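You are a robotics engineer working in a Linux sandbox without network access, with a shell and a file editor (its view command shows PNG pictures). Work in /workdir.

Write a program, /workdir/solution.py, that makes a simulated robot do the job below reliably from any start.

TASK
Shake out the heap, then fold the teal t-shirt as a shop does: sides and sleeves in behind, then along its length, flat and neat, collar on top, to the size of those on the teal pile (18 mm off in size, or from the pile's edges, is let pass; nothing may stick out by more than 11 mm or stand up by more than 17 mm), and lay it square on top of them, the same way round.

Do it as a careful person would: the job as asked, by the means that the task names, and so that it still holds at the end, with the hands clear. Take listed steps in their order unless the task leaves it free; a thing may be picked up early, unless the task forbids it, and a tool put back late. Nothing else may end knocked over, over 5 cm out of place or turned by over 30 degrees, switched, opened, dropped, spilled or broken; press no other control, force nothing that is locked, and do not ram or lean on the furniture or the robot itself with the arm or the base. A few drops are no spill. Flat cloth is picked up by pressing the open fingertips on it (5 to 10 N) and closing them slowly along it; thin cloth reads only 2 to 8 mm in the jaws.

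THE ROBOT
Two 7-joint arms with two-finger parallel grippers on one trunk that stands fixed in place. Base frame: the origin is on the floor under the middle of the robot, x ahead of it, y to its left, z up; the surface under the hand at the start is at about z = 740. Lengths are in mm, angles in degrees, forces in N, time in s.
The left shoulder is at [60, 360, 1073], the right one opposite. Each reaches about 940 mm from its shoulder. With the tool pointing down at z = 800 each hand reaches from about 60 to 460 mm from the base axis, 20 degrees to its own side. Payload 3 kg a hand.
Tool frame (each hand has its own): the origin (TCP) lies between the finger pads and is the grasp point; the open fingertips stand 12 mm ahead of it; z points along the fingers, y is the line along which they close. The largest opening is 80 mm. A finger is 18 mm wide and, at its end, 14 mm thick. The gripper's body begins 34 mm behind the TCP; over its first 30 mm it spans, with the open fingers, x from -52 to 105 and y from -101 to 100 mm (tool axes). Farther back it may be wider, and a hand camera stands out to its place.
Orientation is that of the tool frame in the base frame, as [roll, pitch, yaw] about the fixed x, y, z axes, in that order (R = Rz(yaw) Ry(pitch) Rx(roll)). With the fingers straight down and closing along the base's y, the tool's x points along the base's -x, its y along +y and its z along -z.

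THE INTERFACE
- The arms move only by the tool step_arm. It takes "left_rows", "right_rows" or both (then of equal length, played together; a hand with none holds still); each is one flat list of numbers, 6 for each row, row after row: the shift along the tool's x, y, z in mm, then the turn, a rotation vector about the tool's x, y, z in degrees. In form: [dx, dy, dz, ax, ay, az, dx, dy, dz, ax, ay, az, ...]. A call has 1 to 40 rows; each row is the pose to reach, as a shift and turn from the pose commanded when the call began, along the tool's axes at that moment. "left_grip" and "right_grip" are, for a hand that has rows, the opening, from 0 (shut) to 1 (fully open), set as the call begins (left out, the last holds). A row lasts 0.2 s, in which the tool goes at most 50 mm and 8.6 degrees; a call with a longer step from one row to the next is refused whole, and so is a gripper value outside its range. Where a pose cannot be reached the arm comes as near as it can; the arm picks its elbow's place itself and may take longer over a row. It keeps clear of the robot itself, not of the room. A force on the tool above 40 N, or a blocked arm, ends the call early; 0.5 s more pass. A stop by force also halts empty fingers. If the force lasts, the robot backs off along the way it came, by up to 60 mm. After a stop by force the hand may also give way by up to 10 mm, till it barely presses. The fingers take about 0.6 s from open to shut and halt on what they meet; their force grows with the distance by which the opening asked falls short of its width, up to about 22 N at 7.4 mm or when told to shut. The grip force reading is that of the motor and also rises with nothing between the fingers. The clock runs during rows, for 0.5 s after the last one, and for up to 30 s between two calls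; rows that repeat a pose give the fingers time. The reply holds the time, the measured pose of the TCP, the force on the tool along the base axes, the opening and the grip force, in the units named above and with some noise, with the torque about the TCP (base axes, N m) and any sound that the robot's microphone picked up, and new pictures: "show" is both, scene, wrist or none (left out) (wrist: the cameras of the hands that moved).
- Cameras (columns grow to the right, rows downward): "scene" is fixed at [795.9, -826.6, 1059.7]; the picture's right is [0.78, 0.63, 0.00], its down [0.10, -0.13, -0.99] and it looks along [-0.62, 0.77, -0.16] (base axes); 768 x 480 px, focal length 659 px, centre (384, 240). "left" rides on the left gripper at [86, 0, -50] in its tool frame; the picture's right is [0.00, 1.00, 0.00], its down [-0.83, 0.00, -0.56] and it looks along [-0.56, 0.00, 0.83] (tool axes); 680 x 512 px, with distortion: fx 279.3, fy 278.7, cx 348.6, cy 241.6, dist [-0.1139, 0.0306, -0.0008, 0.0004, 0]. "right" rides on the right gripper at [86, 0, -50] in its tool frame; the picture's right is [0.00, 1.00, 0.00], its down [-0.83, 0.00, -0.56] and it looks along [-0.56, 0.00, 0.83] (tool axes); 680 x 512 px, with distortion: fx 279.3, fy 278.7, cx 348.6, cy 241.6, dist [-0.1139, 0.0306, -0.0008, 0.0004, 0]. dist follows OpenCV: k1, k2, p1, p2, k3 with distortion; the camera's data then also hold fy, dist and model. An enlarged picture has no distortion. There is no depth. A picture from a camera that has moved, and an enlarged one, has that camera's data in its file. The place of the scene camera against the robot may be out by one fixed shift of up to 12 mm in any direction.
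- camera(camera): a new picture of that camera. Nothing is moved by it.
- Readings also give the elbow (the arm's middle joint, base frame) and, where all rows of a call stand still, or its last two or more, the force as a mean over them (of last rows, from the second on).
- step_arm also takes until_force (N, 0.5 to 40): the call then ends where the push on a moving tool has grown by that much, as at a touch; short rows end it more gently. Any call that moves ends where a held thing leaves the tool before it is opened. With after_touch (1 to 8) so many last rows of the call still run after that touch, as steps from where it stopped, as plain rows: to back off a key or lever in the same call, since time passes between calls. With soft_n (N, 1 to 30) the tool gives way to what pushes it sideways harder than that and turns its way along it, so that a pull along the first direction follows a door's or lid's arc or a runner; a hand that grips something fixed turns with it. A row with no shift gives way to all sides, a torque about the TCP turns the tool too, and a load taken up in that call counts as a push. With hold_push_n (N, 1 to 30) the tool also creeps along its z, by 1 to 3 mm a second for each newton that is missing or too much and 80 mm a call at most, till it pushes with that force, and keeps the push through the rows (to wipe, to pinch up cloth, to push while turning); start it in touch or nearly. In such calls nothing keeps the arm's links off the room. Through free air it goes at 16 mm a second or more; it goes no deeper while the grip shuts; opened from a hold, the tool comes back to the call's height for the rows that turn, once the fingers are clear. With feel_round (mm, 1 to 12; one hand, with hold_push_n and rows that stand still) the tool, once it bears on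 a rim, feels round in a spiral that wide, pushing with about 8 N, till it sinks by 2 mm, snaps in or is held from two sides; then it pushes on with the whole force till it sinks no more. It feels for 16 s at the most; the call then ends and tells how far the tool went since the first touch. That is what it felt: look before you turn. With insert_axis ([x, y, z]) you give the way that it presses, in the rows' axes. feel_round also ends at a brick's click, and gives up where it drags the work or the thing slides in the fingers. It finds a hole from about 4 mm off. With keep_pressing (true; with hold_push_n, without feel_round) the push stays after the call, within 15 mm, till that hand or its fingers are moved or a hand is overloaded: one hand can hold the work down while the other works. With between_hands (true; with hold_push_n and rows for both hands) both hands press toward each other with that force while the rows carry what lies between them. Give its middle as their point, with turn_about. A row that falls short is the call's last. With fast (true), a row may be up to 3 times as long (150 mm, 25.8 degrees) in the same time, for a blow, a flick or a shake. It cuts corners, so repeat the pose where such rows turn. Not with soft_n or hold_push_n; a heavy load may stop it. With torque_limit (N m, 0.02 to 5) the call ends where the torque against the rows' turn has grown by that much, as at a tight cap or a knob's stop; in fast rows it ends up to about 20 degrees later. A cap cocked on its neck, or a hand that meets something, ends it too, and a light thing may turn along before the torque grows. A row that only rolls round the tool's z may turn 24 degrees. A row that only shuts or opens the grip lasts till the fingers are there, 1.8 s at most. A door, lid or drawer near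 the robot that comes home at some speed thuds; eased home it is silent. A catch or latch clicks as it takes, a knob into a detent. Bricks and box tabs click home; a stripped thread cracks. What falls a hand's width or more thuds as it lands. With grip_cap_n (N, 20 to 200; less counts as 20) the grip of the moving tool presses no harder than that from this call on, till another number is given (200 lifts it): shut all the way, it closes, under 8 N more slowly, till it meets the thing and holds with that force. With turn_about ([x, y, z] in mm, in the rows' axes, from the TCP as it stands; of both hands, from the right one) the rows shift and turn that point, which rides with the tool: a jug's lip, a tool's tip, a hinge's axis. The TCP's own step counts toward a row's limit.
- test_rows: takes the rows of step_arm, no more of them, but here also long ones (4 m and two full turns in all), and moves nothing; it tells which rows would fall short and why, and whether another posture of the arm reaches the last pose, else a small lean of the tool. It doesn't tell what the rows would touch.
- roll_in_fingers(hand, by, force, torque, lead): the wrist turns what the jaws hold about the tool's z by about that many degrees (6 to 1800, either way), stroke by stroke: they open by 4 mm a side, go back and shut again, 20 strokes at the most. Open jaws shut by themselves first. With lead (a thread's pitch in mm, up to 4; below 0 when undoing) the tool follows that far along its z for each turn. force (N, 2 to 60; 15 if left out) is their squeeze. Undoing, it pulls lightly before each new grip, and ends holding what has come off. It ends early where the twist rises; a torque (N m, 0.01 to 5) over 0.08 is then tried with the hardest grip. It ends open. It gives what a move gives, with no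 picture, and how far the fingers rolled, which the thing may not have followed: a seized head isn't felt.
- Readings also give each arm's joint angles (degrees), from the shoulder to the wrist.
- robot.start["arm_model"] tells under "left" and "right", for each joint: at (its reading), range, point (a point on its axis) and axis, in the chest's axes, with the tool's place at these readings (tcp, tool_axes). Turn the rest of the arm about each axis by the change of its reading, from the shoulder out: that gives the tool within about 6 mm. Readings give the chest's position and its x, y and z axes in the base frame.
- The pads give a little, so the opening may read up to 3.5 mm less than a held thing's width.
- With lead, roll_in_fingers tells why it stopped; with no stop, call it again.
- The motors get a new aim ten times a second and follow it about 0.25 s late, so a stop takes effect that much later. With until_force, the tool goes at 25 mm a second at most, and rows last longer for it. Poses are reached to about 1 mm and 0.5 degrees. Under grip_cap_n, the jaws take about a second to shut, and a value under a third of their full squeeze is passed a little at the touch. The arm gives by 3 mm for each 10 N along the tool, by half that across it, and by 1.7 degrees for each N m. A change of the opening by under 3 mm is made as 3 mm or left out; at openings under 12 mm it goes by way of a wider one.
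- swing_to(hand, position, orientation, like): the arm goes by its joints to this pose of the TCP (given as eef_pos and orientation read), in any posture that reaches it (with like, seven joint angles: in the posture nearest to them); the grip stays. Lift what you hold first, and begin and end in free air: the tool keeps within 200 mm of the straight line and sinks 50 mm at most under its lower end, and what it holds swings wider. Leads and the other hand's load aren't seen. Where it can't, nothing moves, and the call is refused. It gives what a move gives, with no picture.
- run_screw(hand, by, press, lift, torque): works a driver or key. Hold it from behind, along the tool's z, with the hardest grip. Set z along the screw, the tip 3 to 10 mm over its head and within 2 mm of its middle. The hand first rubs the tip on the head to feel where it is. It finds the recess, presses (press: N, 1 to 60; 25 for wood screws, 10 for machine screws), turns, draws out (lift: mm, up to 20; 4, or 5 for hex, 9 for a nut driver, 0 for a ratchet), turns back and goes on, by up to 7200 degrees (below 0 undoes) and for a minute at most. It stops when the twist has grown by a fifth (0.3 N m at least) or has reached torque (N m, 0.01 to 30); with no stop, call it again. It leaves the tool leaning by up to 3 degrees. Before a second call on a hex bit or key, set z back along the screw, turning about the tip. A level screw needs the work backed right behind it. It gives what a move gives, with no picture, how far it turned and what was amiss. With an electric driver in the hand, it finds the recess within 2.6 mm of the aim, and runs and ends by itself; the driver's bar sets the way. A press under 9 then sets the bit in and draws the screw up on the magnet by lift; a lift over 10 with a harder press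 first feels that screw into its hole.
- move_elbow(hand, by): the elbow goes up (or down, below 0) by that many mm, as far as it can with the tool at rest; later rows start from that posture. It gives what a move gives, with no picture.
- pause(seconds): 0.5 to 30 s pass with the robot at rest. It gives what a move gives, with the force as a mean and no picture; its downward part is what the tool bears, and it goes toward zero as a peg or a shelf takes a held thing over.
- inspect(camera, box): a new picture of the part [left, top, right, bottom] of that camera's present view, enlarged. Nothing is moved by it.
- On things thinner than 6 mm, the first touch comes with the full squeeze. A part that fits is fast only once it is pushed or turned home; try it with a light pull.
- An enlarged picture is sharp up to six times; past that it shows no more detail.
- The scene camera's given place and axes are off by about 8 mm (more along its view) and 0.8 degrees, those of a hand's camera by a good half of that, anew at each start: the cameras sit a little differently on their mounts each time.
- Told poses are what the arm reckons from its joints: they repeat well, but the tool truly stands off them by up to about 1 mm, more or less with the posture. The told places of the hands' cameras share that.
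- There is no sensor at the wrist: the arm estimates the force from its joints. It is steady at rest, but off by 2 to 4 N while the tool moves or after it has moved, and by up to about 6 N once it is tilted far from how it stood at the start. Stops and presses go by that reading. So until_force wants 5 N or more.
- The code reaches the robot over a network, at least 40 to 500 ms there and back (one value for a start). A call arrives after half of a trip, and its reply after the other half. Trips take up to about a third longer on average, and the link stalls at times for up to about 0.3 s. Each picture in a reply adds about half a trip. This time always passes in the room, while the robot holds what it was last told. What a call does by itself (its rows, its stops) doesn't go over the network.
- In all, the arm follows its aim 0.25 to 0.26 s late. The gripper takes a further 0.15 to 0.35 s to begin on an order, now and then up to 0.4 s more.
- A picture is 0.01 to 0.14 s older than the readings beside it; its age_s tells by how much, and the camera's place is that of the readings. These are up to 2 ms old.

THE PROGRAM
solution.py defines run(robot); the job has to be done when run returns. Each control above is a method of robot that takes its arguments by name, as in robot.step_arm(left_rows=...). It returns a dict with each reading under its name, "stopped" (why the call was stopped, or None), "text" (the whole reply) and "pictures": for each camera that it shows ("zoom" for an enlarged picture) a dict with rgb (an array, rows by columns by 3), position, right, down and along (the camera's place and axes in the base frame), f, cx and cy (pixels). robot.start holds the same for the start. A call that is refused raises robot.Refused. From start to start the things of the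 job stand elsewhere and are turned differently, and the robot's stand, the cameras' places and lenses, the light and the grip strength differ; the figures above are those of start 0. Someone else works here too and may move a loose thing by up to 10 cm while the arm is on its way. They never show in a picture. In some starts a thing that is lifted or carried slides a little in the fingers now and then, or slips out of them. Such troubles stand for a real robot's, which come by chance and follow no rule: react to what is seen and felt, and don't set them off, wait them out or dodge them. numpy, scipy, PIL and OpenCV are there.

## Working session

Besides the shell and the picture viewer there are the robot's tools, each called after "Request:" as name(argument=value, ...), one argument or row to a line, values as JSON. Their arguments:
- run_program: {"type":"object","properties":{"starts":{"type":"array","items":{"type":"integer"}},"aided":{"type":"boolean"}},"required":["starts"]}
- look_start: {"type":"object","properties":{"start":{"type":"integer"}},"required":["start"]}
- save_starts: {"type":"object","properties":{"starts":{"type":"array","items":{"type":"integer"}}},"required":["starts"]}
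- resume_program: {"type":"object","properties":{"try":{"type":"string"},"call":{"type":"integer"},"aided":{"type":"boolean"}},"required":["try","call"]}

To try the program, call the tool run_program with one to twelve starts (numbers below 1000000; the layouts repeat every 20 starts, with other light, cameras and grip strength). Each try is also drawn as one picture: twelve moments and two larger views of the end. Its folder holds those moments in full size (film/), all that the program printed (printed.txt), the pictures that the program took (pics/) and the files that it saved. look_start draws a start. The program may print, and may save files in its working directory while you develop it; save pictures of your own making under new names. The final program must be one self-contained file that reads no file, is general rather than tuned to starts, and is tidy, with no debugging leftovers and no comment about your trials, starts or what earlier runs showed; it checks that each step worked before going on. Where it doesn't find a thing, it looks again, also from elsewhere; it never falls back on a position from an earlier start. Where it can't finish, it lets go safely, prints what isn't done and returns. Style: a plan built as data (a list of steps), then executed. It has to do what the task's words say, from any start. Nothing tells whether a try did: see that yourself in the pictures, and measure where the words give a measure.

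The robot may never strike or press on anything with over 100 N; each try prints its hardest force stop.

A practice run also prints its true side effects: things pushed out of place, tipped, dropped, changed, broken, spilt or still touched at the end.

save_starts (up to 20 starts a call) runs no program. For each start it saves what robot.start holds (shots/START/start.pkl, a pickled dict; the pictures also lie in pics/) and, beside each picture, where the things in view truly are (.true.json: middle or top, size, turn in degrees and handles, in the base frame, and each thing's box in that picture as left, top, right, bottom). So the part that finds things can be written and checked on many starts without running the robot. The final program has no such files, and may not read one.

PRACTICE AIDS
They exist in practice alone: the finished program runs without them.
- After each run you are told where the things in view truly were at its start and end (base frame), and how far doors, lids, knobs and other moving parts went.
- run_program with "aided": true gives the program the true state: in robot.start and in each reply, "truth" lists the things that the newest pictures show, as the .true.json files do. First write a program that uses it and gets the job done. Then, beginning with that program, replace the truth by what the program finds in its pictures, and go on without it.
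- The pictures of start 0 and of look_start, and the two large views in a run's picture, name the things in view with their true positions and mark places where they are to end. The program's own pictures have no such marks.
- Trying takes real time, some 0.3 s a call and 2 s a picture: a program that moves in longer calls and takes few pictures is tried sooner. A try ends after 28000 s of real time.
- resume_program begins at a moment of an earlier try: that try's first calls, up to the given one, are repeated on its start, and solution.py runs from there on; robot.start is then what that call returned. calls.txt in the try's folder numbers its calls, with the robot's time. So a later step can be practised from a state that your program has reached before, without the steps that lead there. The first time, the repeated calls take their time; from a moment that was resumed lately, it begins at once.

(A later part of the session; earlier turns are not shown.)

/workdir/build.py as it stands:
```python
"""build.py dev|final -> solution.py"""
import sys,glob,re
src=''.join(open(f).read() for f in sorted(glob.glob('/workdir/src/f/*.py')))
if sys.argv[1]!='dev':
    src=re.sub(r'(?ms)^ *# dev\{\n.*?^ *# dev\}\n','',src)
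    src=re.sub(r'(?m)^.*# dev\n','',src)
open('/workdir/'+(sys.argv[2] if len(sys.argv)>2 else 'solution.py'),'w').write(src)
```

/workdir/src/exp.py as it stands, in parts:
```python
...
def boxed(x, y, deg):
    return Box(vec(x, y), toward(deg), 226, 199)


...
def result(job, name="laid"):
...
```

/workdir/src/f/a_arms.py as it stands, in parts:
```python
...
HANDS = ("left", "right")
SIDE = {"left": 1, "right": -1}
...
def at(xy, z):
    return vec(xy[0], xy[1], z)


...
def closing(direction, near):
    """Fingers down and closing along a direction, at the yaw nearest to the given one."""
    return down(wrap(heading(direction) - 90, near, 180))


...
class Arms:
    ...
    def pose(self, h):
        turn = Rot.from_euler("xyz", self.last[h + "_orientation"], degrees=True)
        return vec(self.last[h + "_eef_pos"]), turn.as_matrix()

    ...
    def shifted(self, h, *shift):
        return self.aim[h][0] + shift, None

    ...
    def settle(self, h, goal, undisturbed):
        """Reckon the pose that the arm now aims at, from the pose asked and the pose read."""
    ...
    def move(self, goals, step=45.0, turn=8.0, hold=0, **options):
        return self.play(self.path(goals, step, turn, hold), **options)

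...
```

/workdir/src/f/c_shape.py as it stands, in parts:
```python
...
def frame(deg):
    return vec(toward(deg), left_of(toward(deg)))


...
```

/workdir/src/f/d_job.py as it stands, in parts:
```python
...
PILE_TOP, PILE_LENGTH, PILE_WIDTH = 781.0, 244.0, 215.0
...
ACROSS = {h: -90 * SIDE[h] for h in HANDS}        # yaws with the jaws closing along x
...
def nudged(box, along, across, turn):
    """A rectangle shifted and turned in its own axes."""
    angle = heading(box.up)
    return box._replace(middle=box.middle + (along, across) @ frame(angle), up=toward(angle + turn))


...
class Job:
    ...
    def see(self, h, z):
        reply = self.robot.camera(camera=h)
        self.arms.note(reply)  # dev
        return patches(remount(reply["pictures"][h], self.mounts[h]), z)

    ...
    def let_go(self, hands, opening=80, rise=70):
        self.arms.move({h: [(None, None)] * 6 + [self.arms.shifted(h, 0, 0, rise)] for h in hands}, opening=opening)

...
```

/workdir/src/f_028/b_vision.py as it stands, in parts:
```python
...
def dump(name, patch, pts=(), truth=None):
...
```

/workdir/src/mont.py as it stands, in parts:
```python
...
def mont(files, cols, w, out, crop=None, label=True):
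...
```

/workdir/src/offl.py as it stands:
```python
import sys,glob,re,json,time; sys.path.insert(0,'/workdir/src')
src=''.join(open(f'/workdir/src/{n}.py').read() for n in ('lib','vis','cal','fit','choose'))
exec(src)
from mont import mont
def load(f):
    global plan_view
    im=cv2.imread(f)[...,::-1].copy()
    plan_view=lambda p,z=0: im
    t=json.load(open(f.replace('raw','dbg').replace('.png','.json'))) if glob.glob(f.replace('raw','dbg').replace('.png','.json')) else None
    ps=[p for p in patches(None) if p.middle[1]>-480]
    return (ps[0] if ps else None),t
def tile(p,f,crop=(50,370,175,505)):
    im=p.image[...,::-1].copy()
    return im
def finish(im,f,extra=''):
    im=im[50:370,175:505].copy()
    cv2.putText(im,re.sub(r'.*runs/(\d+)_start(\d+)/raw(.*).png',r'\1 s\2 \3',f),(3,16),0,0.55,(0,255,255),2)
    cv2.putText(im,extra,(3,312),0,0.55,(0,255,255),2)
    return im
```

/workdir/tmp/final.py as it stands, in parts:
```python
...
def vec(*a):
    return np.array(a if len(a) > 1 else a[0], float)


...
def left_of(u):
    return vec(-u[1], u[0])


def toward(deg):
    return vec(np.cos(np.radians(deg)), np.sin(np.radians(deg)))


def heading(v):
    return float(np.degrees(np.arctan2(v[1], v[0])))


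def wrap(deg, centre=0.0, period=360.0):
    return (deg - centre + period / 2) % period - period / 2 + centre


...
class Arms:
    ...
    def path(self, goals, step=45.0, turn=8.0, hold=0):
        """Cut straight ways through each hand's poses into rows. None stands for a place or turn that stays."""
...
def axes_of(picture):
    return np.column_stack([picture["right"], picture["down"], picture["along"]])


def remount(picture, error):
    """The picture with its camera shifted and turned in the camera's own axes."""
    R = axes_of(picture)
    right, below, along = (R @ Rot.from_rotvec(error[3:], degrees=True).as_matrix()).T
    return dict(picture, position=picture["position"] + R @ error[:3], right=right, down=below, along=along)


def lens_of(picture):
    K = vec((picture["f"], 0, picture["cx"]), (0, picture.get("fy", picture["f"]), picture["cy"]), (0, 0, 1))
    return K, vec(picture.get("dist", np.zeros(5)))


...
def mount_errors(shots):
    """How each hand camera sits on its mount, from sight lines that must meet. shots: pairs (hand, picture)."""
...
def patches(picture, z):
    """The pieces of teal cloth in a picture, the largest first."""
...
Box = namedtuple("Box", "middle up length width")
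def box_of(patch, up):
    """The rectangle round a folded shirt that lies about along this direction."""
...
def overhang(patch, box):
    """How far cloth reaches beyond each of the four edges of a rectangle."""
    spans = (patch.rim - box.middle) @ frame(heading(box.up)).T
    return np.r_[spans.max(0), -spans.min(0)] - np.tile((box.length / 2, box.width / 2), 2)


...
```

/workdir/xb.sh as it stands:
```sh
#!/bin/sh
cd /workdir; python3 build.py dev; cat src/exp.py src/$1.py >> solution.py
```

```bash
cd /workdir; for f in runs/031_start*/log.txt; do echo $f; grep -h "^PACKET\|^OUTLINE\|^FAILED\|^STRIP\|^FOLD\|^MISSED\|^TROUBLE\|^PILE" $f | cut -c1-140 | uniq; done; cat src/final.py; ls runs/031_start206 runs/031_start206/film
```

```text
runs/031_start200/log.txt
PILE [ 475.1 -706.6] -12.5 None
MISSED tip
MISSED edge
FAILED fold one side in stopped in row 6 (right hand): the held thing left the tool; the commanded pose is now the measured one
FOLD left [5.0, 6.0, 9.0, 11.0, 11.0, 11.0, 11.0, 11.0, 9.0, 9.0, 10.0, 7.0, 8.0, 8.0, 8.0, 6.0, 6.0, 6.0, 6.0] 111
FOLD right [-16.0, -16.0, -15.0, -15.0, -13.0, -14.0, -12.0, -12.0, -13.0, -11.0, -12.0, -12.0, -13.0, -13.0, -14.0, -14.0, -14.0, -15.0, -1
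STRIP [530.  17.] -179.0 479 197
PACKET [654.  15.] 1.8 228 198 0.98 [1.0, 2.0, 1.0, 2.0]
PILE [ 475.3 -707.3] -12.5 None
PILE [383.7   6.8] 2.8 None
PACKET [654.  15.] 1.9 228 198 0.98 [1.0, 2.0, 2.0, 2.0]
OUTLINE laid [2.6, 0.5, -8.0, -7.5] None
OUTLINE smooth [0.7, -1.1, -2.4, -5.5] None
PILE [386.9   9.6] 4.5 None
PILE [ 475.1 -703.1] -9.5 None
OUTLINE done [] None
runs/031_start201/log.txt
PILE [ 455.9 -744.9] -0.3 None
FOLD left [0.0, 1.0, 2.0, 3.0, 3.0, 4.0, 5.0, 3.0, 4.0, 5.0, 5.0, 4.0, 5.0, 3.0, 4.0, 5.0, 5.0, 6.0, 5.0] 107
FOLD right [3.0, 3.0, 5.0, 4.0, 4.0, 3.0, 5.0, 3.0, 2.0, 4.0, 2.0, 1.0, 1.0, -1.0, -2.0, -2.0, -2.0, -5.0, -5.0] 105
STRIP [531.  38.] -178.6 476 207
PACKET [664.  53.] -3.1 225 216 0.98 [1.0, 2.0, 1.0, 3.0]
PILE [ 455.9 -745. ] -0.3 None
PILE [396.9  65.5] -1.2 None
PACKET [664.  52.] -3.1 226 216 0.98 [1.0, 2.0, 1.0, 4.0]
OUTLINE laid [-0.6, 7.2, 10.3, 10.6] None
OUTLINE smooth [-2.6, 5.6, 8.8, 12.5] None
FAILED pat it flat the shirt's edges lie [-3.0, 6.0, 9.0, 12.0] mm outside the pile's
PILE [384.3  68.2] -2.8 None
PILE [ 453.6 -740.4] -1.7 None
OUTLINE done [] None
FOLD left [-1.0, 2.0, 2.0, 1.0, 1.0, 0.0, -1.0, -3.0, -4.0, -3.0, -2.0, -4.0, -3.0, -4.0, -3.0, -4.0, -4.0, -5.0, -4.0] 101
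FOLD right [5.0, 8.0, 8.0, 9.0, 10.0, 9.0, 10.0, 9.0, 8.0, 9.0, 8.0, 7.0, 8.0, 8.0, 8.0, 7.0, 7.0, 6.0, 8.0] 111
STRIP [531.  28.] -176.8 477 206
PACKET [661.  35.] 5.7 235 211 0.96 [3.0, 1.0, 2.0, 2.0]
PILE [ 453.4 -740.1] -1.6 None
PILE [386.1   9. ] 4.6 None
PACKET [660.  35.] 5.5 235 211 0.96 [2.0, 2.0, 2.0, 2.0]
OUTLINE laid [-0.0, 1.5, -0.2, 8.0] None
OUTLINE smooth [-0.0, 2.2, 3.6, 8.2] None
PILE [384.3   7.1] 3.6 None
PILE [ 445.9 -740.1] -4.0 None
OUTLINE done [] None
runs/031_start202/log.txt
PILE [ 498.8 -617.3] 21.7 None
FOLD left [-2.0, -1.0, -1.0, 0.0, 1.0, 1.0, 2.0, 3.0, 2.0, 2.0, 3.0, 2.0, 1.0, -1.0, -0.0, 1.0, 1.0, 2.0, 3.0] 105
FOLD right [-5.0, -3.0, -1.0, 0.0, -1.0, -0.0, 1.0, 0.0, 1.0, -0.0, 0.0, -0.0, 1.0, -1.0, 1.0, -0.0, 0.0, -1.0, 1.0] 103
STRIP [526.  13.] 176.8 479 204
PACKET [653.   6.] -3.2 229 215 0.98 [2.0, 1.0, 0.0, 2.0]
PILE [ 498.8 -617.6] 21.7 None
PILE [388.6  20.1] -1.5 None
PACKET [653.   6.] -3.4 229 215 0.98 [0.0, 2.0, 0.0, 2.0]
OUTLINE laid [5.5, 3.5, -9.0, 7.6] None
OUTLINE smooth [5.5, 1.2, -5.1, 6.4] None
PILE [393.6  17.3] -2.0 None
PILE [ 495.5 -620.4] 21.9 None
OUTLINE done [] None
runs/031_start203/log.txt
PILE [ 454.7 -730.1] -25.8 None
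MISSED edge
FOLD left [-7.0, -5.0, -4.0, -2.0, -1.0, 1.0, 3.0, 2.0, 4.0, 3.0, 2.0, 2.0, 4.0, 4.0, 3.0, 5.0, 4.0, 4.0, 3.0] 107
FOLD right [-0.0, -0.0, 2.0, 2.0, 0.0, 0.0, 0.0, 0.0, 0.0, 0.0, -1.0, -1.0, -1.0, -1.0, -1.0, -2.0, -3.0, -2.0, -4.0] 101
STRIP [527.   9.] 177.8 475 204
PACKET [652.  -3.] -2.3 229 212 0.96 [2.0, 3.0, 2.0, 2.0]
PILE [ 455.3 -730.2] -25.6 None
PILE [382.1   7.8] 0.3 None
PACKET [652.  -3.] -2.2 228 212 0.97 [3.0, 3.0, 1.0, 2.0]
OUTLINE laid [1.5, -0.8, -1.6, 6.6] None
OUTLINE smooth [1.5, 1.2, 0.2, 6.6] None
PILE [382.4   3.8] -0.4 None
PILE [ 455.5 -731.9] -24.4 None
OUTLINE done [] None
runs/031_start204/log.txt
PILE [ 530.3 -652.9] 17.1 None
FOLD left [1.0, 1.0, 1.0, 2.0, 2.0, 0.0, 1.0, 1.0, 1.0, -1.0, -0.0, -2.0, -4.0, -6.0, -5.0, -7.0, -6.0, -6.0, -4.0] 101
FOLD right [-4.0, -2.0, 0.0, 0.0, 2.0, 3.0, 2.0, 4.0, 3.0, 3.0, 4.0, 3.0, 3.0, 2.0, 3.0, 3.0, 4.0, 3.0, 3.0] 105
STRIP [530.  26.] -177.6 472 202
PACKET [657.  35.] 1.7 227 207 0.96 [2.0, 3.0, 2.0, 2.0]
PILE [ 530.4 -653.7] 17.1 None
PILE [392.9  24.8] 2.0 None
PACKET [657.  35.] 1.8 227 207 0.97 [2.0, 2.0, 2.0, 2.0]
OUTLINE laid [-3.6, 1.5, -3.4, 6.4] None
OUTLINE smooth [-3.6, 2.0, -0.2, 9.2] None
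PILE [390.9  21.9] 0.1 None
PILE [ 520.6 -661.6] 15.4 None
OUTLINE done [] None
runs/031_start205/log.txt
PILE [ 524.2 -675.7] 6.1 None
FOLD left [-1.0, 1.0, 1.0, 1.0, 3.0, 3.0, 3.0, 3.0, 1.0, 1.0, 1.0, 1.0, -1.0, -3.0, -3.0, -3.0, -3.0, -3.0, -3.0] 103
FOLD right [-2.0, -0.0, -1.0, -1.0, -1.0, 0.0, -0.0, -1.0, 1.0, 1.0, 0.0, -0.0, -0.0, -0.0, -1.0, -3.0, -3.0, -2.0, -2.0] 101
STRIP [536.   1.] -179.2 477 201
PACKET [661.   3.] -0.1 225 205 0.97 [3.0, 1.0, 1.0, 1.0]
PILE [ 524.2 -675.3] 6.0 None
PILE [398.4   3.7] 1.0 None
PACKET [661.   2.] -0.1 225 203 0.98 [3.0, 2.0, 1.0, 1.0]
OUTLINE laid [-2.7, -1.4, -6.0, -0.8] None
OUTLINE smooth [-2.7, -1.4, -4.0, 1.1] None
PILE [399.9   2.7] -0.7 None
PILE [ 519.4 -672.8] 5.1 None
OUTLINE done [] None
runs/031_start206/log.txt
PILE [ 563.7 -665.4] 3.6 None
FOLD left [-4.0, -4.0, -5.0, -3.0, -1.0, -2.0, -2.0, -2.0, -3.0, -5.0, -5.0, -6.0, -6.0, -4.0, -5.0, -3.0, -1.0, 0.0, -0.0] 103
FOLD right [3.0, 3.0, 3.0, 3.0, 3.0, 3.0, 3.0, 3.0, 3.0, 3.0, 3.0, 3.0, 1.0, 3.0, 3.0, 3.0, 3.0, 1.0, 1.0] 104
STRIP [533.  18.] 179.0 472 202
PACKET [661.  18.] 1.4 225 206 0.98 [3.0, 2.0, 1.0, 1.0]
PILE [ 563.6 -665.7] 3.7 None
PILE [393.6  10.6] 2.6 None
PACKET [661.  18.] 1.3 224 206 0.98 [2.0, 2.0, 2.0, 1.0]
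OUTLINE laid [-4.5, 11.1, 10.8, 0.8] None
OUTLINE smooth [-7.0, 10.9, 10.8, 0.7] None
PILE [383.7  13.4] 4.8 None
PILE [ 558.7 -666.9] 7.1 None
OUTLINE done [] None
runs/031_start207/log.txt
PILE [ 488.9 -641.8] -0.4 None
MISSED edge
FOLD left [-4.0, -4.0, -2.0, 0.0, 0.0, 1.0, 1.0, 3.0, 1.0, 2.0, 2.0, 0.0, 0.0, -2.0, -1.0, -1.0, -1.0, -1.0, -0.0] 103
FOLD right [-3.0, -1.0, -1.0, -0.0, 1.0, 2.0, 4.0, 4.0, 5.0, 6.0, 6.0, 7.0, 5.0, 6.0, 5.0, 7.0, 6.0, 10.0, 9.0] 114
STRIP [534.   3.] -178.4 475 208
PACKET [664.   6.] -1.3 230 213 0.96 [3.0, 1.0, 1.0, 4.0]
PILE [ 488.8 -642. ] -0.5 None
PILE [395.9  10.2] 0.9 None
PACKET [664.   6.] -1.3 230 213 0.96 [3.0, 1.0, 1.0, 5.0]
OUTLINE laid [3.0, 5.3, -7.9, 10.9] None
OUTLINE smooth [3.0, 5.3, -4.1, 10.7] None
PILE [397.3   8. ] 2.9 None
PILE [ 486.5 -643.6] 2.3 None
OUTLINE done [] None
runs/031_start208/log.txt
PILE [ 521.  -689.9] -21.4 None
FOLD left [2.0, 2.0, 4.0, 6.0, 5.0, 5.0, 5.0, 7.0, 6.0, 6.0, 6.0, 5.0, 5.0, 5.0, 6.0, 8.0, 10.0, 10.0, 8.0] 115
FOLD right [-5.0, -6.0, -4.0, -4.0, -1.0, -2.0, -2.0, -2.0, -2.0, -4.0, -4.0, -4.0, -6.0, -6.0, -8.0, -10.0, -10.0, -13.0, -15.0] 98
STRIP [537.  16.] 178.3 479 201
PACKET [664.  12.] 1.0 233 207 0.98 [-0.0, 2.0, 2.0, 1.0]
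PILE [ 521.1 -689.7] -21.4 None
PILE [394.7   6. ] 2.2 None
PACKET [664.  12.] 1.0 233 207 0.98 [-1.0, 2.0, 1.0, 1.0]
OUTLINE laid [6.5, 2.7, -6.0, 3.5] None
OUTLINE smooth [6.4, 2.9, -2.1, 3.6] None
PILE [399.4   5. ] 1.4 None
PILE [ 517.8 -688.3] -21.2 None
OUTLINE done [] None
runs/031_start209/log.txt
PILE [ 461.9 -733.2] -6.6 None
FOLD left [2.0, 2.0, 2.0, 3.0, 1.0, 2.0, 2.0, 2.0, 1.0, 1.0, 2.0, 0.0, 1.0, -1.0, -1.0, -0.0, 0.0, 1.0, -1.0] 103
FOLD right [-5.0, -3.0, -2.0, -1.0, 0.0, -1.0, -1.0, 0.0, -1.0, -1.0, 0.0, -1.0, -2.0, -0.0, -1.0, 0.0, 1.0, 1.0, 2.0] 104
STRIP [530.  33.] -177.8 479 203
PACKET [660.  39.] 1.7 230 203 0.97 [3.0, 2.0, 2.0, 1.0]
PILE [ 461.8 -732.9] -6.5 None
PILE [390.3  30.4] 3.2 None
PACKET [660.  38.] 1.7 230 204 0.97 [3.0, 1.0, 2.0, 2.0]
OUTLINE laid [-0.7, 0.4, -8.2, 3.2] None
OUTLINE smooth [-0.7, 1.0, -5.6, 4.0] None
PILE [393.4  29.6] 2.9 None
PILE [ 458.  -731.5] -6.1 None
OUTLINE done [] None
runs/031_start210/log.txt
PILE [ 479.  -623.6] -9.3 None
FOLD left [-1.0, -1.0, -1.0, -0.0, -1.0, -2.0, -1.0, -1.0, -3.0, -2.0, -4.0, -4.0, -5.0, -5.0, -5.0, -6.0, -4.0, -4.0, -5.0] 99
FOLD right [-3.0, -4.0, -2.0, -1.0, 0.0, 1.0, 3.0, 2.0, 3.0, 5.0, 4.0, 3.0, 3.0, 4.0, 3.0, 3.0, 4.0, 3.0, -1.0] 106
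STRIP [534.  27.] 176.7 477 201
PACKET [662.  25.] -6.9 227 207 0.97 [2.0, 2.0, 2.0, 3.0]
PILE [ 479.3 -623.7] -9.4 None
PILE [397.6  55.6] -5.5 None
PACKET [662.  25.] -6.6 227 207 0.97 [2.0, 2.0, 2.0, 4.0]
OUTLINE laid [2.7, 0.1, -5.0, 6.2] None
OUTLINE smooth [4.1, 0.2, -1.6, 5.9] None
PILE [399.9  53.2] -5.0 None
PILE [ 479.  -623.7] -7.5 None
OUTLINE done [] None
runs/031_start211/log.txt
PILE [ 481.8 -679.8] -18.8 None
FOLD left [-5.0, -1.0, 0.0, 1.0, 2.0, 0.0, 1.0, 2.0, 3.0, 2.0, 0.0, 1.0, -0.0, -2.0, -3.0, -2.0, -4.0, -3.0, -2.0] 103
FOLD right [2.0, 3.0, 4.0, 5.0, 6.0, 7.0, 6.0, 6.0, 6.0, 7.0, 6.0, 4.0, 3.0, 2.0, 1.0, 0.0, -1.0, -0.0, -1.0] 107
STRIP [527.  22.] -177.7 478 205
PACKET [658.  28.] 1.6 229 209 0.97 [2.0, 2.0, 1.0, 1.0]
PILE [ 481.7 -679.8] -18.8 None
PILE [390.2  18.5] 2.0 None
PACKET [658.  27.] 1.6 229 209 0.97 [2.0, 2.0, 1.0, 1.0]
OUTLINE laid [1.2, -0.4, -8.1, 6.2] None
OUTLINE smooth [1.1, -0.2, -4.1, 6.2] None
PILE [391.4  15.7] -0.5 None
PILE [ 474.3 -678.9] -20.4 None
OUTLINE done [] None
"""Outline of the laid shirt in the frame of the true upper box."""
import sys; sys.path.insert(0,'/workdir/src')
from offl import *
import offl,os
run=sys.argv[1]; tiles=[]; name=os.environ.get('NAME','laid')
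for s in sys.argv[2:]:
    L=open(f'runs/{run}_start{s}/log.txt').read()
    fs=sorted(glob.glob(f'runs/{run}_start{s}/raw*{name}.png'))
    if not fs: continue
    fs=fs[-1:]
    m=re.findall(r'OUTLINE '+name+r' .*?\[\(\[(.*?)\], (\S+),',L)[-1]
    c=np.array(eval(m[0]))[:2]; deg=float(m[1]); u=toward(deg); v=left_of(u)
    im=cv2.imread(fs[0])[...,::-1].copy(); offl.plan_view=lambda p,z=0: im
    p=min(offl.patches(None),key=lambda p:np.linalg.norm(p.middle-c))
    t=json.load(open(fs[0].replace('raw','dbg').replace('.png','.json')))
    st=lambda q:[int(round(x)) for x in ((np.array(q)[:2]-c)@u,(np.array(q)[:2]-c)@v)]
    S,T=(p.points-c)@u,(p.points-c)@v
    print(s,'s',S.min().round(),S.max().round(),'t',T.min().round(),T.max().round(),'top',t['top_z'],'mid',st(t['centre']),'N',st(t['neck']),'own',[st(q) for q in t['own_corners']],'corners',[st(q)+[int(q[2])] for q in t['corners']])
    k=np.arange(150,-150,-1.); g=c+k[:,None,None]*u+k[None,:,None]*v
    rc=((vec(X1,Y1)-g)/PX).astype('f4'); o=cv2.remap(im[...,::-1],rc[...,1],rc[...,0],cv2.INTER_CUBIC)
    cv2.rectangle(o,(150-107,150-122),(150+107,150+122),(0,255,255),1); cv2.putText(o,f"s{s} {t['top_z']:.0f}",(3,16),0,0.55,(0,0,255),2); tiles.append(o)
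mont(tiles,min(6,len(tiles)),300,'m.png')
runs/031_start206:
calls.txt
dbg00_shakeout.png
dbg01_tail.png
dbg02_tail.png
dbg03_layout.png
dbg04_layout.png
dbg05_layout.png
dbg06_tail.png
dbg07_layout.png
dbg08_layout.png
dbg09_layout.png
dbg10_foldside.png
dbg11_foldside.png
dbg12_measurepacket.png
dbg13_measurepacket.png
dbg14_laid.png
dbg15_smooth.png
dbg16_done.png
film
film.png
log.txt
pics
printed.txt
raw00_shakeout.png
raw01_tail.png
raw02_tail.png
raw03_layout.png
raw04_layout.png
raw05_layout.png
raw06_tail.png
raw07_layout.png
raw08_layout.png
raw09_layout.png
raw10_foldside.png
raw11_foldside.png
raw12_measurepacket.png
raw13_measurepacket.png
raw14_laid.png
raw15_smooth.png
raw16_done.png
solution.py

runs/031_start206/film:
00_0s.png
01_32s.png
02_61s.png
03_87s.png
04_113s.png
05_144s.png
06_175s.png
07_219s.png
08_280s.png
09_351s.png
10_439s.png
11_544s.png
```

```bash
cd /workdir; ls runs/031_start206/pics | head -30; ls runs/031_start206/pics | tail -4; cat runs/031_start206/pics/000_right.json 2>/dev/null | head -c 900; cat src/offl.py | head -30; cat src/mont.py
```

```text
000_left.json
000_left.png
000_right.json
000_right.png
000_scene.json
000_scene.png
001_left.json
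001_left.png
001_right.json
001_right.png
002_left.json
002_left.png
002_right.json
002_right.png
004_left.json
004_left.png
004_right.json
004_right.png
005_left.json
005_left.png
005_right.json
005_right.png
006_left.json
006_left.png
006_right.json
006_right.png
010_right.json
010_right.png
012_right.json
012_right.png
220_right.json
220_right.png
222_right.json
222_right.png
{"position": [284.6, -520.5, 1060.8], "right": [-0.0028, 1.0, 0.0006], "down": [0.8274, 0.002, 0.5616], "along": [0.5616, 0.0021, -0.8274], "f": 279.3, "cx": 348.6, "cy": 241.6, "fy": 278.7, "dist": [-0.1139, 0.0306, -0.0008, 0.0004, 0], "model": "radial", "age_s": 0.032}import sys,glob,re,json,time; sys.path.insert(0,'/workdir/src')
src=''.join(open(f'/workdir/src/{n}.py').read() for n in ('lib','vis','cal','fit','choose'))
exec(src)
from mont import mont
def load(f):
    global plan_view
    im=cv2.imread(f)[...,::-1].copy()
    plan_view=lambda p,z=0: im
    t=json.load(open(f.replace('raw','dbg').replace('.png','.json'))) if glob.glob(f.replace('raw','dbg').replace('.png','.json')) else None
    ps=[p for p in patches(None) if p.middle[1]>-480]
    return (ps[0] if ps else None),t
def tile(p,f,crop=(50,370,175,505)):
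    im=p.image[...,::-1].copy()
    return im
def finish(im,f,extra=''):
    im=im[50:370,175:505].copy()
    cv2.putText(im,re.sub(r'.*runs/(\d+)_start(\d+)/raw(.*).png',r'\1 s\2 \3',f),(3,16),0,0.55,(0,255,255),2)
    cv2.putText(im,extra,(3,312),0,0.55,(0,255,255),2)
    return im
import sys, glob, cv2, numpy as np
def mont(files, cols, w, out, crop=None, label=True):
    ims=[]
    for f in files:
        im=cv2.imread(f) if isinstance(f,str) else f
        if crop: im=im[crop[0]:crop[1],crop[2]:crop[3]]
        im=cv2.resize(im,(w,int(im.shape[0]*w/im.shape[1])),interpolation=cv2.INTER_AREA)
        if label and isinstance(f,str): cv2.putText(im,f.replace('runs/','').replace('pics/','').replace('.png','').replace('.jpg','').replace('start','s'),(3,14),0,0.45,(0,255,255),1)
        ims.append(im)
    H=max(i.shape[0] for i in ims)
    ims=[np.pad(i,((0,H-i.shape[0]),(0,0),(0,0))) for i in ims]
    while len(ims)%cols: ims.append(np.zeros_like(ims[0]))
    cv2.imwrite('/workdir/tmp/'+out,np.vstack([np.hstack(ims[i:i+cols]) for i in range(0,len(ims),cols)]))
if __name__=='__main__':
    mont(sys.argv[3:],int(sys.argv[1]),int(sys.argv[2]),'m.png')
```

```bash
cd /workdir; cat > src/judge.py <<'E'
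"""judge.py run : end state of unaided tries, in the frame of the true upper shirt of the pile (tmp/truth_RUN.txt)"""
import sys,glob,json,os,pickle,cv2,numpy as np; sys.path.insert(0,'/workdir/src')
from mont import mont
exec(open('/workdir/tmp/final.py').read())
def pic(f):
    d={k:(np.array(v) if isinstance(v,list) else v) for k,v in json.load(open(f[:-4]+'.json')).items()}
    d['rgb']=cv2.imread(f)[...,::-1].copy(); return d
run_=sys.argv[1]; tiles=[]
for l in open(f'tmp/truth_{run_}.txt'):
    s,bx,by,yaw,*r=map(float,l.split()); s=int(s); d=f'runs/{run_}_start{s}'
    cache=f'tmp/mount_{run_}_{s}.pkl'
    if not os.path.exists(cache):
        fs=[f for f in sorted(glob.glob(d+'/pics/*.png')) if 'scene' not in f][:12]
        pickle.dump(mount_errors([(f.split('_')[-1][:-4],pic(f)) for f in fs]),open(cache,'wb'))
    P=remount(pic(sorted(glob.glob(d+'/pics/*_right.png'))[-1]),pickle.load(open(cache,'rb'))['right'])
    c=vec(bx,by); u=toward(yaw+90); v=left_of(u)
    p=min(patches(P,795),key=lambda p:np.linalg.norm(p.middle-c))
    st=lambda q:[int(round(x)) for x in ((vec(q)[:2]-c)@u,(vec(q)[:2]-c)@v)]
    b=box_of(p,u); r=np.reshape(r,(-1,3))
    print(s,'beyond [collar,left,fold,right]',overhang(p,Box(c,u,244,215)).round().astype(int).tolist(),'outline %.0fx%.0f turn %.1f'%(b.length,b.width,wrap(heading(b.up)-yaw-90)),'mid',st(r[0]),'hem',[st(q)+[int(q[2])] for q in r[1:3]],'neck',st(r[3]))
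    k=np.arange(150,-150,-0.75); g=c+k[:,None,None]*u+k[None,:,None]*v
    X=np.dstack([g,np.full(g.shape[:2],795.)]).reshape(-1,3)
    uv=cv2.projectPoints((X-P['position'])@axes_of(P),np.zeros(3),np.zeros(3),*lens_of(P))[0].reshape(len(k),len(k),2).astype('f4')
    o=cv2.remap(P['rgb'][...,::-1],uv[...,0],uv[...,1],cv2.INTER_CUBIC); o=np.clip(o*(95/np.median(o[100:300,100:300,1])),0,255).astype('u1')
    for sx in (-1,1):
        for sy in (-1,1):
            q=(int(200+sx*107.5/.75),int(200+sy*122/.75))
            cv2.line(o,q,(q[0]-sx*25,q[1]),(0,255,255),1); cv2.line(o,q,(q[0],q[1]-sy*25),(0,255,255),1)
    cv2.putText(o,f"s{s}",(3,16),0,0.55,(0,0,255),2); tiles.append(o)
mont(tiles,4,400,'m.png')
E
cat > tmp/truth_031.txt <<'E'
200 471 -700 -101 463 -701 792 592 -695 794 578 -731 788 573 -727 792
201 442 -733 -93 437 -740 791 569 -701 797 557 -784 792 546 -734 788
202 488 -618 -68 484 -623 791 589 -552 795 612 -596 794 591 -593 792
203 456 -725 -114 446 -726 791 568 -744 790 548 -808 796 548 -783 790
204 510 -657 -74 513 -663 791 610 -601 791 645 -669 789 618 -625 789
205 517 -670 -83 509 -675 791 626 -632 794 631 -691 791 623 -658 790
206 545 -660 -88 564 -665 791 681 -614 776 701 -686 778 674 -658 786
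207 485 -638 -90 477 -638 792 587 -617 792 601 -662 796 594 -631 792
208 514 -682 -110 506 -684 791 628 -704 795 622 -747 790 603 -737 795
209 454 -728 -95 451 -731 791 570 -708 791 561 -771 790 561 -732 789
210 477 -617 -98 467 -619 792 598 -603 794 591 -671 797 574 -625 788
211 471 -671 -108 466 -676 791 585 -695 788 567 -756 792 575 -705 788
E
python3 src/judge.py 031
```

```text
200 beyond [collar,left,fold,right] [2, -6, -7, -2] outline 238x202 turn 1.5 mid [-8, -3] hem [[118, 28, 794], [111, -10, 788]] neck [105, -7]
201 beyond [collar,left,fold,right] [4, -4, -6, 14] outline 239x216 turn -0.9 mid [-5, -7] hem [[125, 39, 797], [118, -45, 792]] neck [104, 4]
202 beyond [collar,left,fold,right] [8, -1, -7, 9] outline 241x217 turn -0.3 mid [-6, -3] hem [[118, 23, 795], [123, -26, 794]] neck [105, -15]
203 beyond [collar,left,fold,right] [4, -3, -4, 10] outline 240x217 turn -0.5 mid [-9, -5] hem [[110, 28, 790], [118, -38, 796]] neck [108, -16]
204 beyond [collar,left,fold,right] [5, -2, -12, 13] outline 235x221 turn -0.6 mid [1, -7] hem [[112, 26, 791], [126, -49, 789]] neck [113, 1]
205 beyond [collar,left,fold,right] [-3, -3, -5, 3] outline 236x210 turn -2.0 mid [-9, -4] hem [[113, 24, 794], [111, -35, 791]] neck [107, -1]
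206 beyond [collar,left,fold,right] [17, 4, -15, 11] outline 241x217 turn 4.8 mid [19, -6] hem [[138, 41, 776], [155, -31, 778]] neck [129, -3]
207 beyond [collar,left,fold,right] [5, 0, -5, 12] outline 236x222 turn 2.3 mid [-8, 0] hem [[102, 21, 792], [116, -24, 796]] neck [109, 7]
208 beyond [collar,left,fold,right] [8, -2, -5, 7] outline 244x215 turn -1.0 mid [-7, -5] hem [[115, 18, 795], [124, -24, 790]] neck [102, -21]
209 beyond [collar,left,fold,right] [-1, -2, -7, 6] outline 236x213 turn -1.1 mid [-3, -3] hem [[114, 30, 791], [110, -34, 790]] neck [107, 5]
210 beyond [collar,left,fold,right] [4, -4, -4, 9] outline 240x215 turn 0.4 mid [-10, -3] hem [[118, 31, 794], [120, -38, 797]] neck [97, 6]
211 beyond [collar,left,fold,right] [5, -4, -9, 9] outline 234x213 turn -2.5 mid [-3, -6] hem [[116, 12, 788], [118, -51, 792]] neck [109, 0]
```

View /workdir/tmp/m.png

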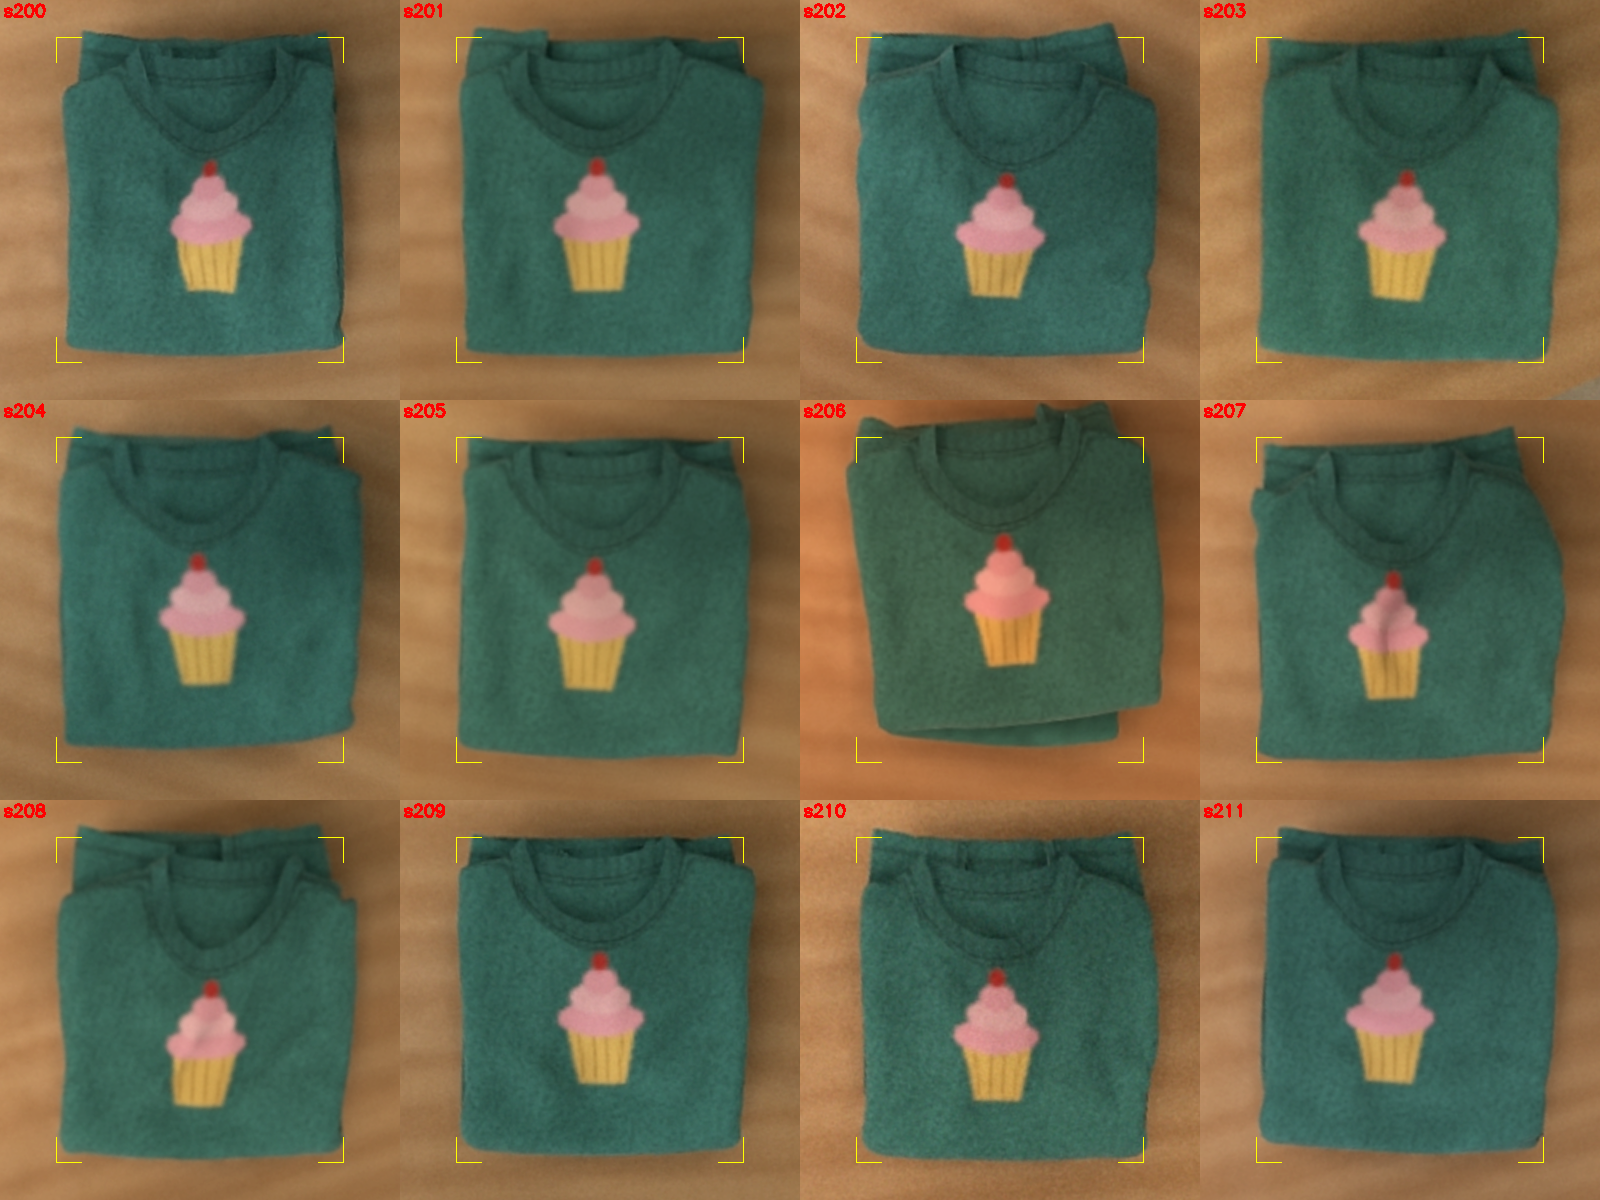

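```bash
cd /workdir; for s in 205 206 207; do grep -h "as_pile\|^OUTLINE\|^PILE" runs/031_start$s/log.txt | cut -c1-100; echo; done; grep -n -A70 "^PACKET" runs/031_start206/log.txt | tail -62 | sed 's/ q=.*//; s/wall.*stop/stop/' | cut -c1-130 | head -60; python3 -c "
import json,glob
for t in json.load(open(glob.glob('shots/*/pics/*scene.true.json')[0])):
    if 'fold' in str(t): print(t)
" | head -5
```

```text
   as_pile [ 522.3 -672.3] 6.1 225 206 0.96
   as_pile [ 524.2 -675.7] 6.1 226 200 0.96
PILE [ 524.2 -675.7] 6.1 None
   as_pile [ 524.2 -675.3] 6.0 225 199 0.96
PILE [ 524.2 -675.3] 6.0 None
   as_pile [398.4   3.7] 1.0 227 200 0.95
PILE [398.4   3.7] 1.0 None
   as_pile [401.    2.9] -0.2 233 209 0.98
OUTLINE laid [-2.7, -1.4, -6.0, -0.8] None
   as_pile [399.9   2.8] -0.6 236 211 0.98
OUTLINE smooth [-2.7, -1.4, -4.0, 1.1] None
   as_pile [399.9   2.7] -0.7 236 211 0.98
PILE [399.9   2.7] -0.7 None
   as_pile [ 519.4 -672.8] 5.1 236 209 0.98
PILE [ 519.4 -672.8] 5.1 None
OUTLINE done [] None

   as_pile [ 560.7 -662.6] 3.5 221 202 0.96
   as_pile [ 563.7 -665.4] 3.6 223 197 0.96
PILE [ 563.7 -665.4] 3.6 None
   as_pile [ 563.6 -665.7] 3.7 224 197 0.96
PILE [ 563.6 -665.7] 3.7 None
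   as_pile [393.6  10.6] 2.6 224 198 0.95
PILE [393.6  10.6] 2.6 None
   as_pile [384.5  13.1] 4.0 245 219 0.93
OUTLINE laid [-4.5, 11.1, 10.8, 0.8] None
   as_pile [383.6  12.9] 4.8 244 218 0.94
OUTLINE smooth [-7.0, 10.9, 10.8, 0.7] None
   as_pile [383.7  13.4] 4.8 244 218 0.94
PILE [383.7  13.4] 4.8 None
   as_pile [ 558.7 -666.9] 7.1 242 217 0.94
PILE [ 558.7 -666.9] 7.1 None
OUTLINE done [] None

   as_pile [ 487.9 -639.2] -0.7 226 203 0.96
   as_pile [ 488.9 -641.8] -0.4 225 199 0.96
PILE [ 488.9 -641.8] -0.4 None
   as_pile [ 488.8 -642. ] -0.5 225 199 0.96
PILE [ 488.8 -642. ] -0.5 None
   as_pile [395.9  10.2] 0.9 226 199 0.95
PILE [395.9  10.2] 0.9 None
   as_pile [399.4   7.5] 3.0 233 223 0.95
OUTLINE laid [3.0, 5.3, -7.9, 10.9] None
   as_pile [397.5   8.2] 2.7 237 223 0.95
OUTLINE smooth [3.0, 5.3, -4.1, 10.7] None
   as_pile [397.3   8. ] 2.9 237 223 0.95
PILE [397.3   8. ] 2.9 None
   as_pile [ 486.5 -643.6] 2.3 236 221 0.95
PILE [ 486.5 -643.6] 2.3 None
OUTLINE done [] None

398-   r p=[578.4, -62.8, 764.5] err=0.5/0.2 F=[-4.1, -1.8, 4.0] w=7.3
399-#157 lay_on_pile:14  t=434.8 stop=None
400-   l p=[528.5, 95.0, 890.4] err=1.3/0.2 F=[0.5, -1.5, -0.8] w=7.7
401-   r p=[535.5, -62.5, 890.0] err=1.4/0.3 F=[-0.6, -0.8, 0.1] w=7.0
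402-#158 lay_on_pile:17  t=439.0 stop=None
403-   l p=[290.3, 85.8, 809.8] err=1.4/0.4 F=[0.7, 0.1, 0.8] w=7.7
404-   r p=[296.6, -73.0, 809.2] err=0.3/0.1 F=[0.9, -3.0, 4.4] w=7.3
405-#159 let_go:1  t=442.1 stop=None
406-   l p=[289.7, 86.1, 878.9] err=0.9/0.2 F=[-1.2, -1.7, -1.2] w=64.0
407-   r p=[296.0, -73.5, 878.6] err=1.1/0.1 F=[-0.1, -1.8, 0.3] w=64.0
408-#160 lay_on_pile:20  t=444.1 stop=None
409-   l p=[379.4, 145.8, 919.4] err=0.5/0.1 F=[0.4, -0.9, -0.6] w=64.0
410-   r p=[386.3, -132.3, 919.1] err=1.0/0.1 F=[-1.0, -0.7, 0.1] w=64.0
411-#161 seek:3  t=449.1 stop=None
412-   r p=[444.9, 9.5, 1100.7] err=1.8/0.3 F=[-2.2, -1.4, 1.0] w=80.1
413-   l p=[630.0, 479.4, 1030.6] err=0.8/0.2 F=[-1.3, -2.1, 0.2] w=80.1
414-   as_pile [384.5  13.1] 4.0 245 219 0.93
415-OUTLINE laid [-4.5, 11.1, 10.8, 0.8] None
416-#163 pat_flat:7  t=451.4 stop=None
417-   r p=[296.0, -51.4, 872.0] err=0.6/0.3 F=[-0.9, -2.5, 1.9] w=44.1
418-#164 pat_flat:8  t=458.9 stop=None
419-   r p=[324.6, -22.2, 841.5] err=1.0/0.2 F=[-1.4, -0.4, 1.3] w=44.1
420-#165 pat_flat:8  t=466.3 stop=None
421-   r p=[382.5, 39.6, 823.6] err=0.5/0.1 F=[-0.2, -2.0, 2.0] w=44.1
422-#166 pat_flat:8  t=473.8 stop=None
423-   r p=[411.1, 69.6, 805.5] err=0.5/0.1 F=[0.5, -2.1, 2.8] w=44.1
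424-#167 pat_flat:8  t=481.2 stop=None
425-   r p=[474.2, -44.0, 842.1] err=0.2/0.2 F=[-0.4, -1.3, 0.7] w=44.1
426-#168 pat_flat:8  t=488.2 stop=None
427-   r p=[496.7, -13.7, 841.3] err=0.7/0.1 F=[-0.9, -1.3, -0.5] w=44.1
428-#169 seek:3  t=490.5 stop=None
429-   r p=[443.0, 10.3, 1099.7] err=0.8/0.4 F=[0.4, -1.8, 1.0] w=80.1
430-   l p=[629.8, 479.3, 1030.7] err=1.0/0.2 F=[-0.6, 0.9, -1.5] w=80.1
431-   as_pile [383.6  12.9] 4.8 244 218 0.94
432-OUTLINE smooth [-7.0, 10.9, 10.8, 0.7] None
433-#171 seek:3  t=492.0 stop=None
434-   r p=[443.6, 11.1, 1099.8] err=0.5/0.4 F=[-2.2, -1.9, 1.1] w=80.1
435-   l p=[630.7, 479.9, 1029.6] err=0.8/0.3 F=[-0.9, 0.6, -0.8] w=80.1
436-   as_pile [383.7  13.4] 4.8 244 218 0.94
437-PILE [383.7  13.4] 4.8 None
438-#173 slide_pile:12  t=496.3 stop=None
439-   r p=[371.5, 162.2, 835.4] err=1.0/0.2 F=[-0.4, -1.2, 1.8] w=80.1
440-#174 slide_pile:13  t=500.1 stop=None
441-   r p=[371.2, 161.0, 757.5] err=0.4/0.3 F=[-0.4, -0.8, 2.6] w=80.1
442-#175 slide_pile:15  t=515.8 stop=None
443-   r p=[425.9, -210.2, 757.5] err=0.9/0.3 F=[-2.3, 2.3, 1.7] w=80.1
444-#176 slide_pile:15  t=530.9 stop=None
445-   r p=[543.5, -550.7, 757.5] err=0.9/0.4 F=[-1.4, 2.4, 2.7] w=80.1
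446-#177 slide_pile:22  t=531.9 stop=None
447-   r p=[540.8, -526.8, 757.1] err=0.5/0.3 F=[0.4, -1.2, 1.3] w=80.1
448-#178 seek:3  t=536.5 stop=None
449-   r p=[607.1, -669.5, 1100.4] err=0.9/0.4 F=[-1.5, -1.9, 0.1] w=80.1
450-   l p=[629.9, 480.0, 1029.9] err=0.1/0.3 F=[-1.2, -1.2, 0.0] w=80.1
451-   as_pile [ 558.7 -666.9] 7.1 242 217 0.94
452-PILE [ 558.7 -666.9] 7.1 None
453-HOME [ 564. -666.] 3.7
454-#180 seek:3  t=538.1 stop=None
455-   r p=[608.4, -666.6, 1100.5] err=0.6/0.3 F=[-1.6, -1.9, 1.4] w=80.1
456-   l p=[629.7, 480.1, 1029.9] err=0.3/0.3 F=[-1.2, -1.3, 0.0] w=80.1
457-OUTLINE done [] None
```

```bash
cd /workdir; grep "calibration" runs/031_start206/log.txt; grep -n "^#15[3-7]" runs/031_start206/log.txt | cut -c1-60; sed -n '153,157p' runs/031_start206/calls.txt; cat > src/x7.py <<'E'


WAY = [((240, 110),), ((160, 135),), ((115, 125),), ((70, 90),), ((35, 55),), ((0, 28),)]
OFFSET, STEP = -1, 20


def run(robot):
    job = Job(robot)
    A = job.arms
    for h in HANDS:
        A.settle(h, A.pose(h), False)
        A.shut[h] = True
    job.mounts = dict(zip(HANDS, vec(MOUNTS).reshape(2, 6)))
    pile = job.pile = boxed(393.6, 10.6, 2.6)
    length, apart, deep = 224, 79, 25
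    st = lambda q: [*((vec(q)[:2] - pile.middle) @ frame(heading(pile.up)).T).round().tolist(), q[2]]

    def over(h, ahead, height):
        place = nudged(pile, (deep - length) / 2 + OFFSET + ahead, SIDE[h] * apart, 0).middle
        return at(place, PILE_TOP + height), closing(pile.up, ACROSS[h])

    for k, leg in enumerate(WAY):
        r = A.move({h: [A.shifted(h, 0, 0, 70)] * (k == 0) + [over(h, *q) for q in leg] for h in HANDS}, step=30 if k == 0 else STEP, show="wrist", hold=1)
        rear = []
        for h in HANDS:
            found = patches(remount(r["pictures"][h], job.mounts[h]), PILE_TOP - 3)
            dump(f"leg{k}{h}", found[0], truth=A.truth)
            spans = (np.vstack([p.points for p in found]) - pile.middle) @ frame(heading(pile.up)).T
            rear.append(round(np.percentile(spans[np.abs(spans[:, 1]) < 80, 0], 0.2)))
        print(leg, "rear", rear, "boxes", [(st(c), y) for c, y, _ in A.boxes], "hem", [st(q) for q in A.truth["own_corners"][:2]], "neck", st(A.truth["neck"]))
    job.let_go(HANDS, 64)
    A.move({h: A.shifted(h, 90, 60 * s, 40) for h, s in SIDE.items()})
    result(job)
    print([(st(c), y) for c, y, _ in A.boxes])
E
echo "MOUNTS = $(grep calibration runs/031_start206/log.txt | sed 's/.*\[/[/')" >> src/x7.py; tail -1 src/x7.py; ./xb.sh x7
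```

```text
calibration 53 2183 [1.99, 1.97, -2.47, -0.03, 0.11, -0.08, 1.47, -0.39, -4.29, 0.16, 0.13, -0.12]
390:#154 pinch:5  t=429.7 wall=2665 stop=None
393:#155 pinch:6  t=431.3 wall=2683 stop=None
396:#156 pinch:13  t=432.7 wall=2699 stop=None
399:#157 lay_on_pile:14  t=434.8 wall=2729 stop=None
153 429.7 s step_arm
154 431.3 s step_arm
155 432.7 s step_arm
156 434.8 s step_arm
157 439.0 s step_arm
MOUNTS = [1.99, 1.97, -2.47, -0.03, 0.11, -0.08, 1.47, -0.39, -4.29, 0.16, 0.13, -0.12]
```

Request:
resume_program(
  try="runs/031_start206",
  call=155,
  aided=true,
)

```text
start 206: the program ran to its end; ended at 453 s after 10 calls; force stops 0; side effects: class pile was pushed out of place; picture: runs/032_start206/film.png
truly, at the start (base frame, mm): teal t-shirt middle [497.0, -275.0, 775.0], its own corners (two of the hem, then the upper outer ends) [[416.0, -270.0, 742.0], [492.0, -252.0, 741.0], [514.0, -373.0, 741.0], [436.0, -202.0, 743.0]], the middle of its top edge [588.0, -328.0, 741.0], 17% lying open; folded teal t-shirt middle [564.0, -666.0, 771.0], turned -86.0 degrees; folded teal t-shirt middle [575.0, -658.0, 750.0], turned -88.0 degrees
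truly, at the end (base frame, mm): teal t-shirt middle [390.0, 16.0, 793.0], its own corners (two of the hem, then the upper outer ends) [[511.0, 60.0, 792.0], [525.0, -11.0, 796.0], [382.0, 20.0, 786.0], [429.0, 20.0, 787.0]], the middle of its top edge [498.0, 18.0, 791.0], 30% lying open; folded teal t-shirt middle [394.0, 11.0, 771.0], turned -88.0 degrees; folded teal t-shirt middle [404.0, 8.0, 750.0], turned -89.0 degrees; icing leaflet middle [937.0, 397.0, 873.0], turned -90.0 degrees
((240, 110),) rear [-108, -105] boxes [([1.0, 0.0, 771.0], 2.0), ([10.0, -3.0, 750.0], 1.0)] hem [[262.0, 33.0, 750.0], [271.0, -37.0, 756.0]] neck [263.0, 1.0, 747.0]
((160, 135),) rear [-107, -109] boxes [([0.0, 0.0, 771.0], 2.0), ([10.0, -3.0, 750.0], 1.0)] hem [[187.0, 38.0, 750.0], [199.0, -34.0, 755.0]] neck [185.0, 2.0, 747.0]
((115, 125),) rear [-109, -110] boxes [([0.0, 0.0, 771.0], 2.0), ([10.0, -3.0, 750.0], 1.0)] hem [[170.0, 38.0, 750.0], [182.0, -33.0, 753.0]] neck [162.0, 1.0, 751.0]
((70, 90),) rear [-110, -111] boxes [([0.0, 0.0, 771.0], 2.0), ([10.0, -3.0, 750.0], 1.0)] hem [[146.0, 39.0, 749.0], [162.0, -27.0, 755.0]] neck [149.0, 2.0, 771.0]
((35, 55),) rear [-111, -112] boxes [([0.0, 0.0, 771.0], 2.0), ([10.0, -3.0, 750.0], 1.0)] hem [[142.0, 41.0, 772.0], [154.0, -33.0, 775.0]] neck [135.0, 2.0, 790.0]
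((0, 28),) rear [-113, -89] boxes [([0.0, 0.0, 771.0], 2.0), ([10.0, -3.0, 750.0], 1.0)] hem [[119.0, 44.0, 792.0], [130.0, -28.0, 796.0]] neck [104.0, 2.0, 793.0]
laid       t=453.0 D=72 top=818 H=[[511.0, 60.0, 792.0], [525.0, -11.0, 796.0]] S=[[382.0, 20.0, 786.0], [429.0, 20.0, 787.0]] N=[498.0, 18.0, 791.0]
   spans [-111. -108.] [128. 119.] corners [[-111.0, 106.0, 792.0], [-101.0, -106.0, 793.0], [139.0, -83.0, 771.0], [128.0, 115.0, 784.0]]
[([0.0, 0.0, 771.0], 2.0), ([10.0, -3.0, 750.0], 1.0)]
```

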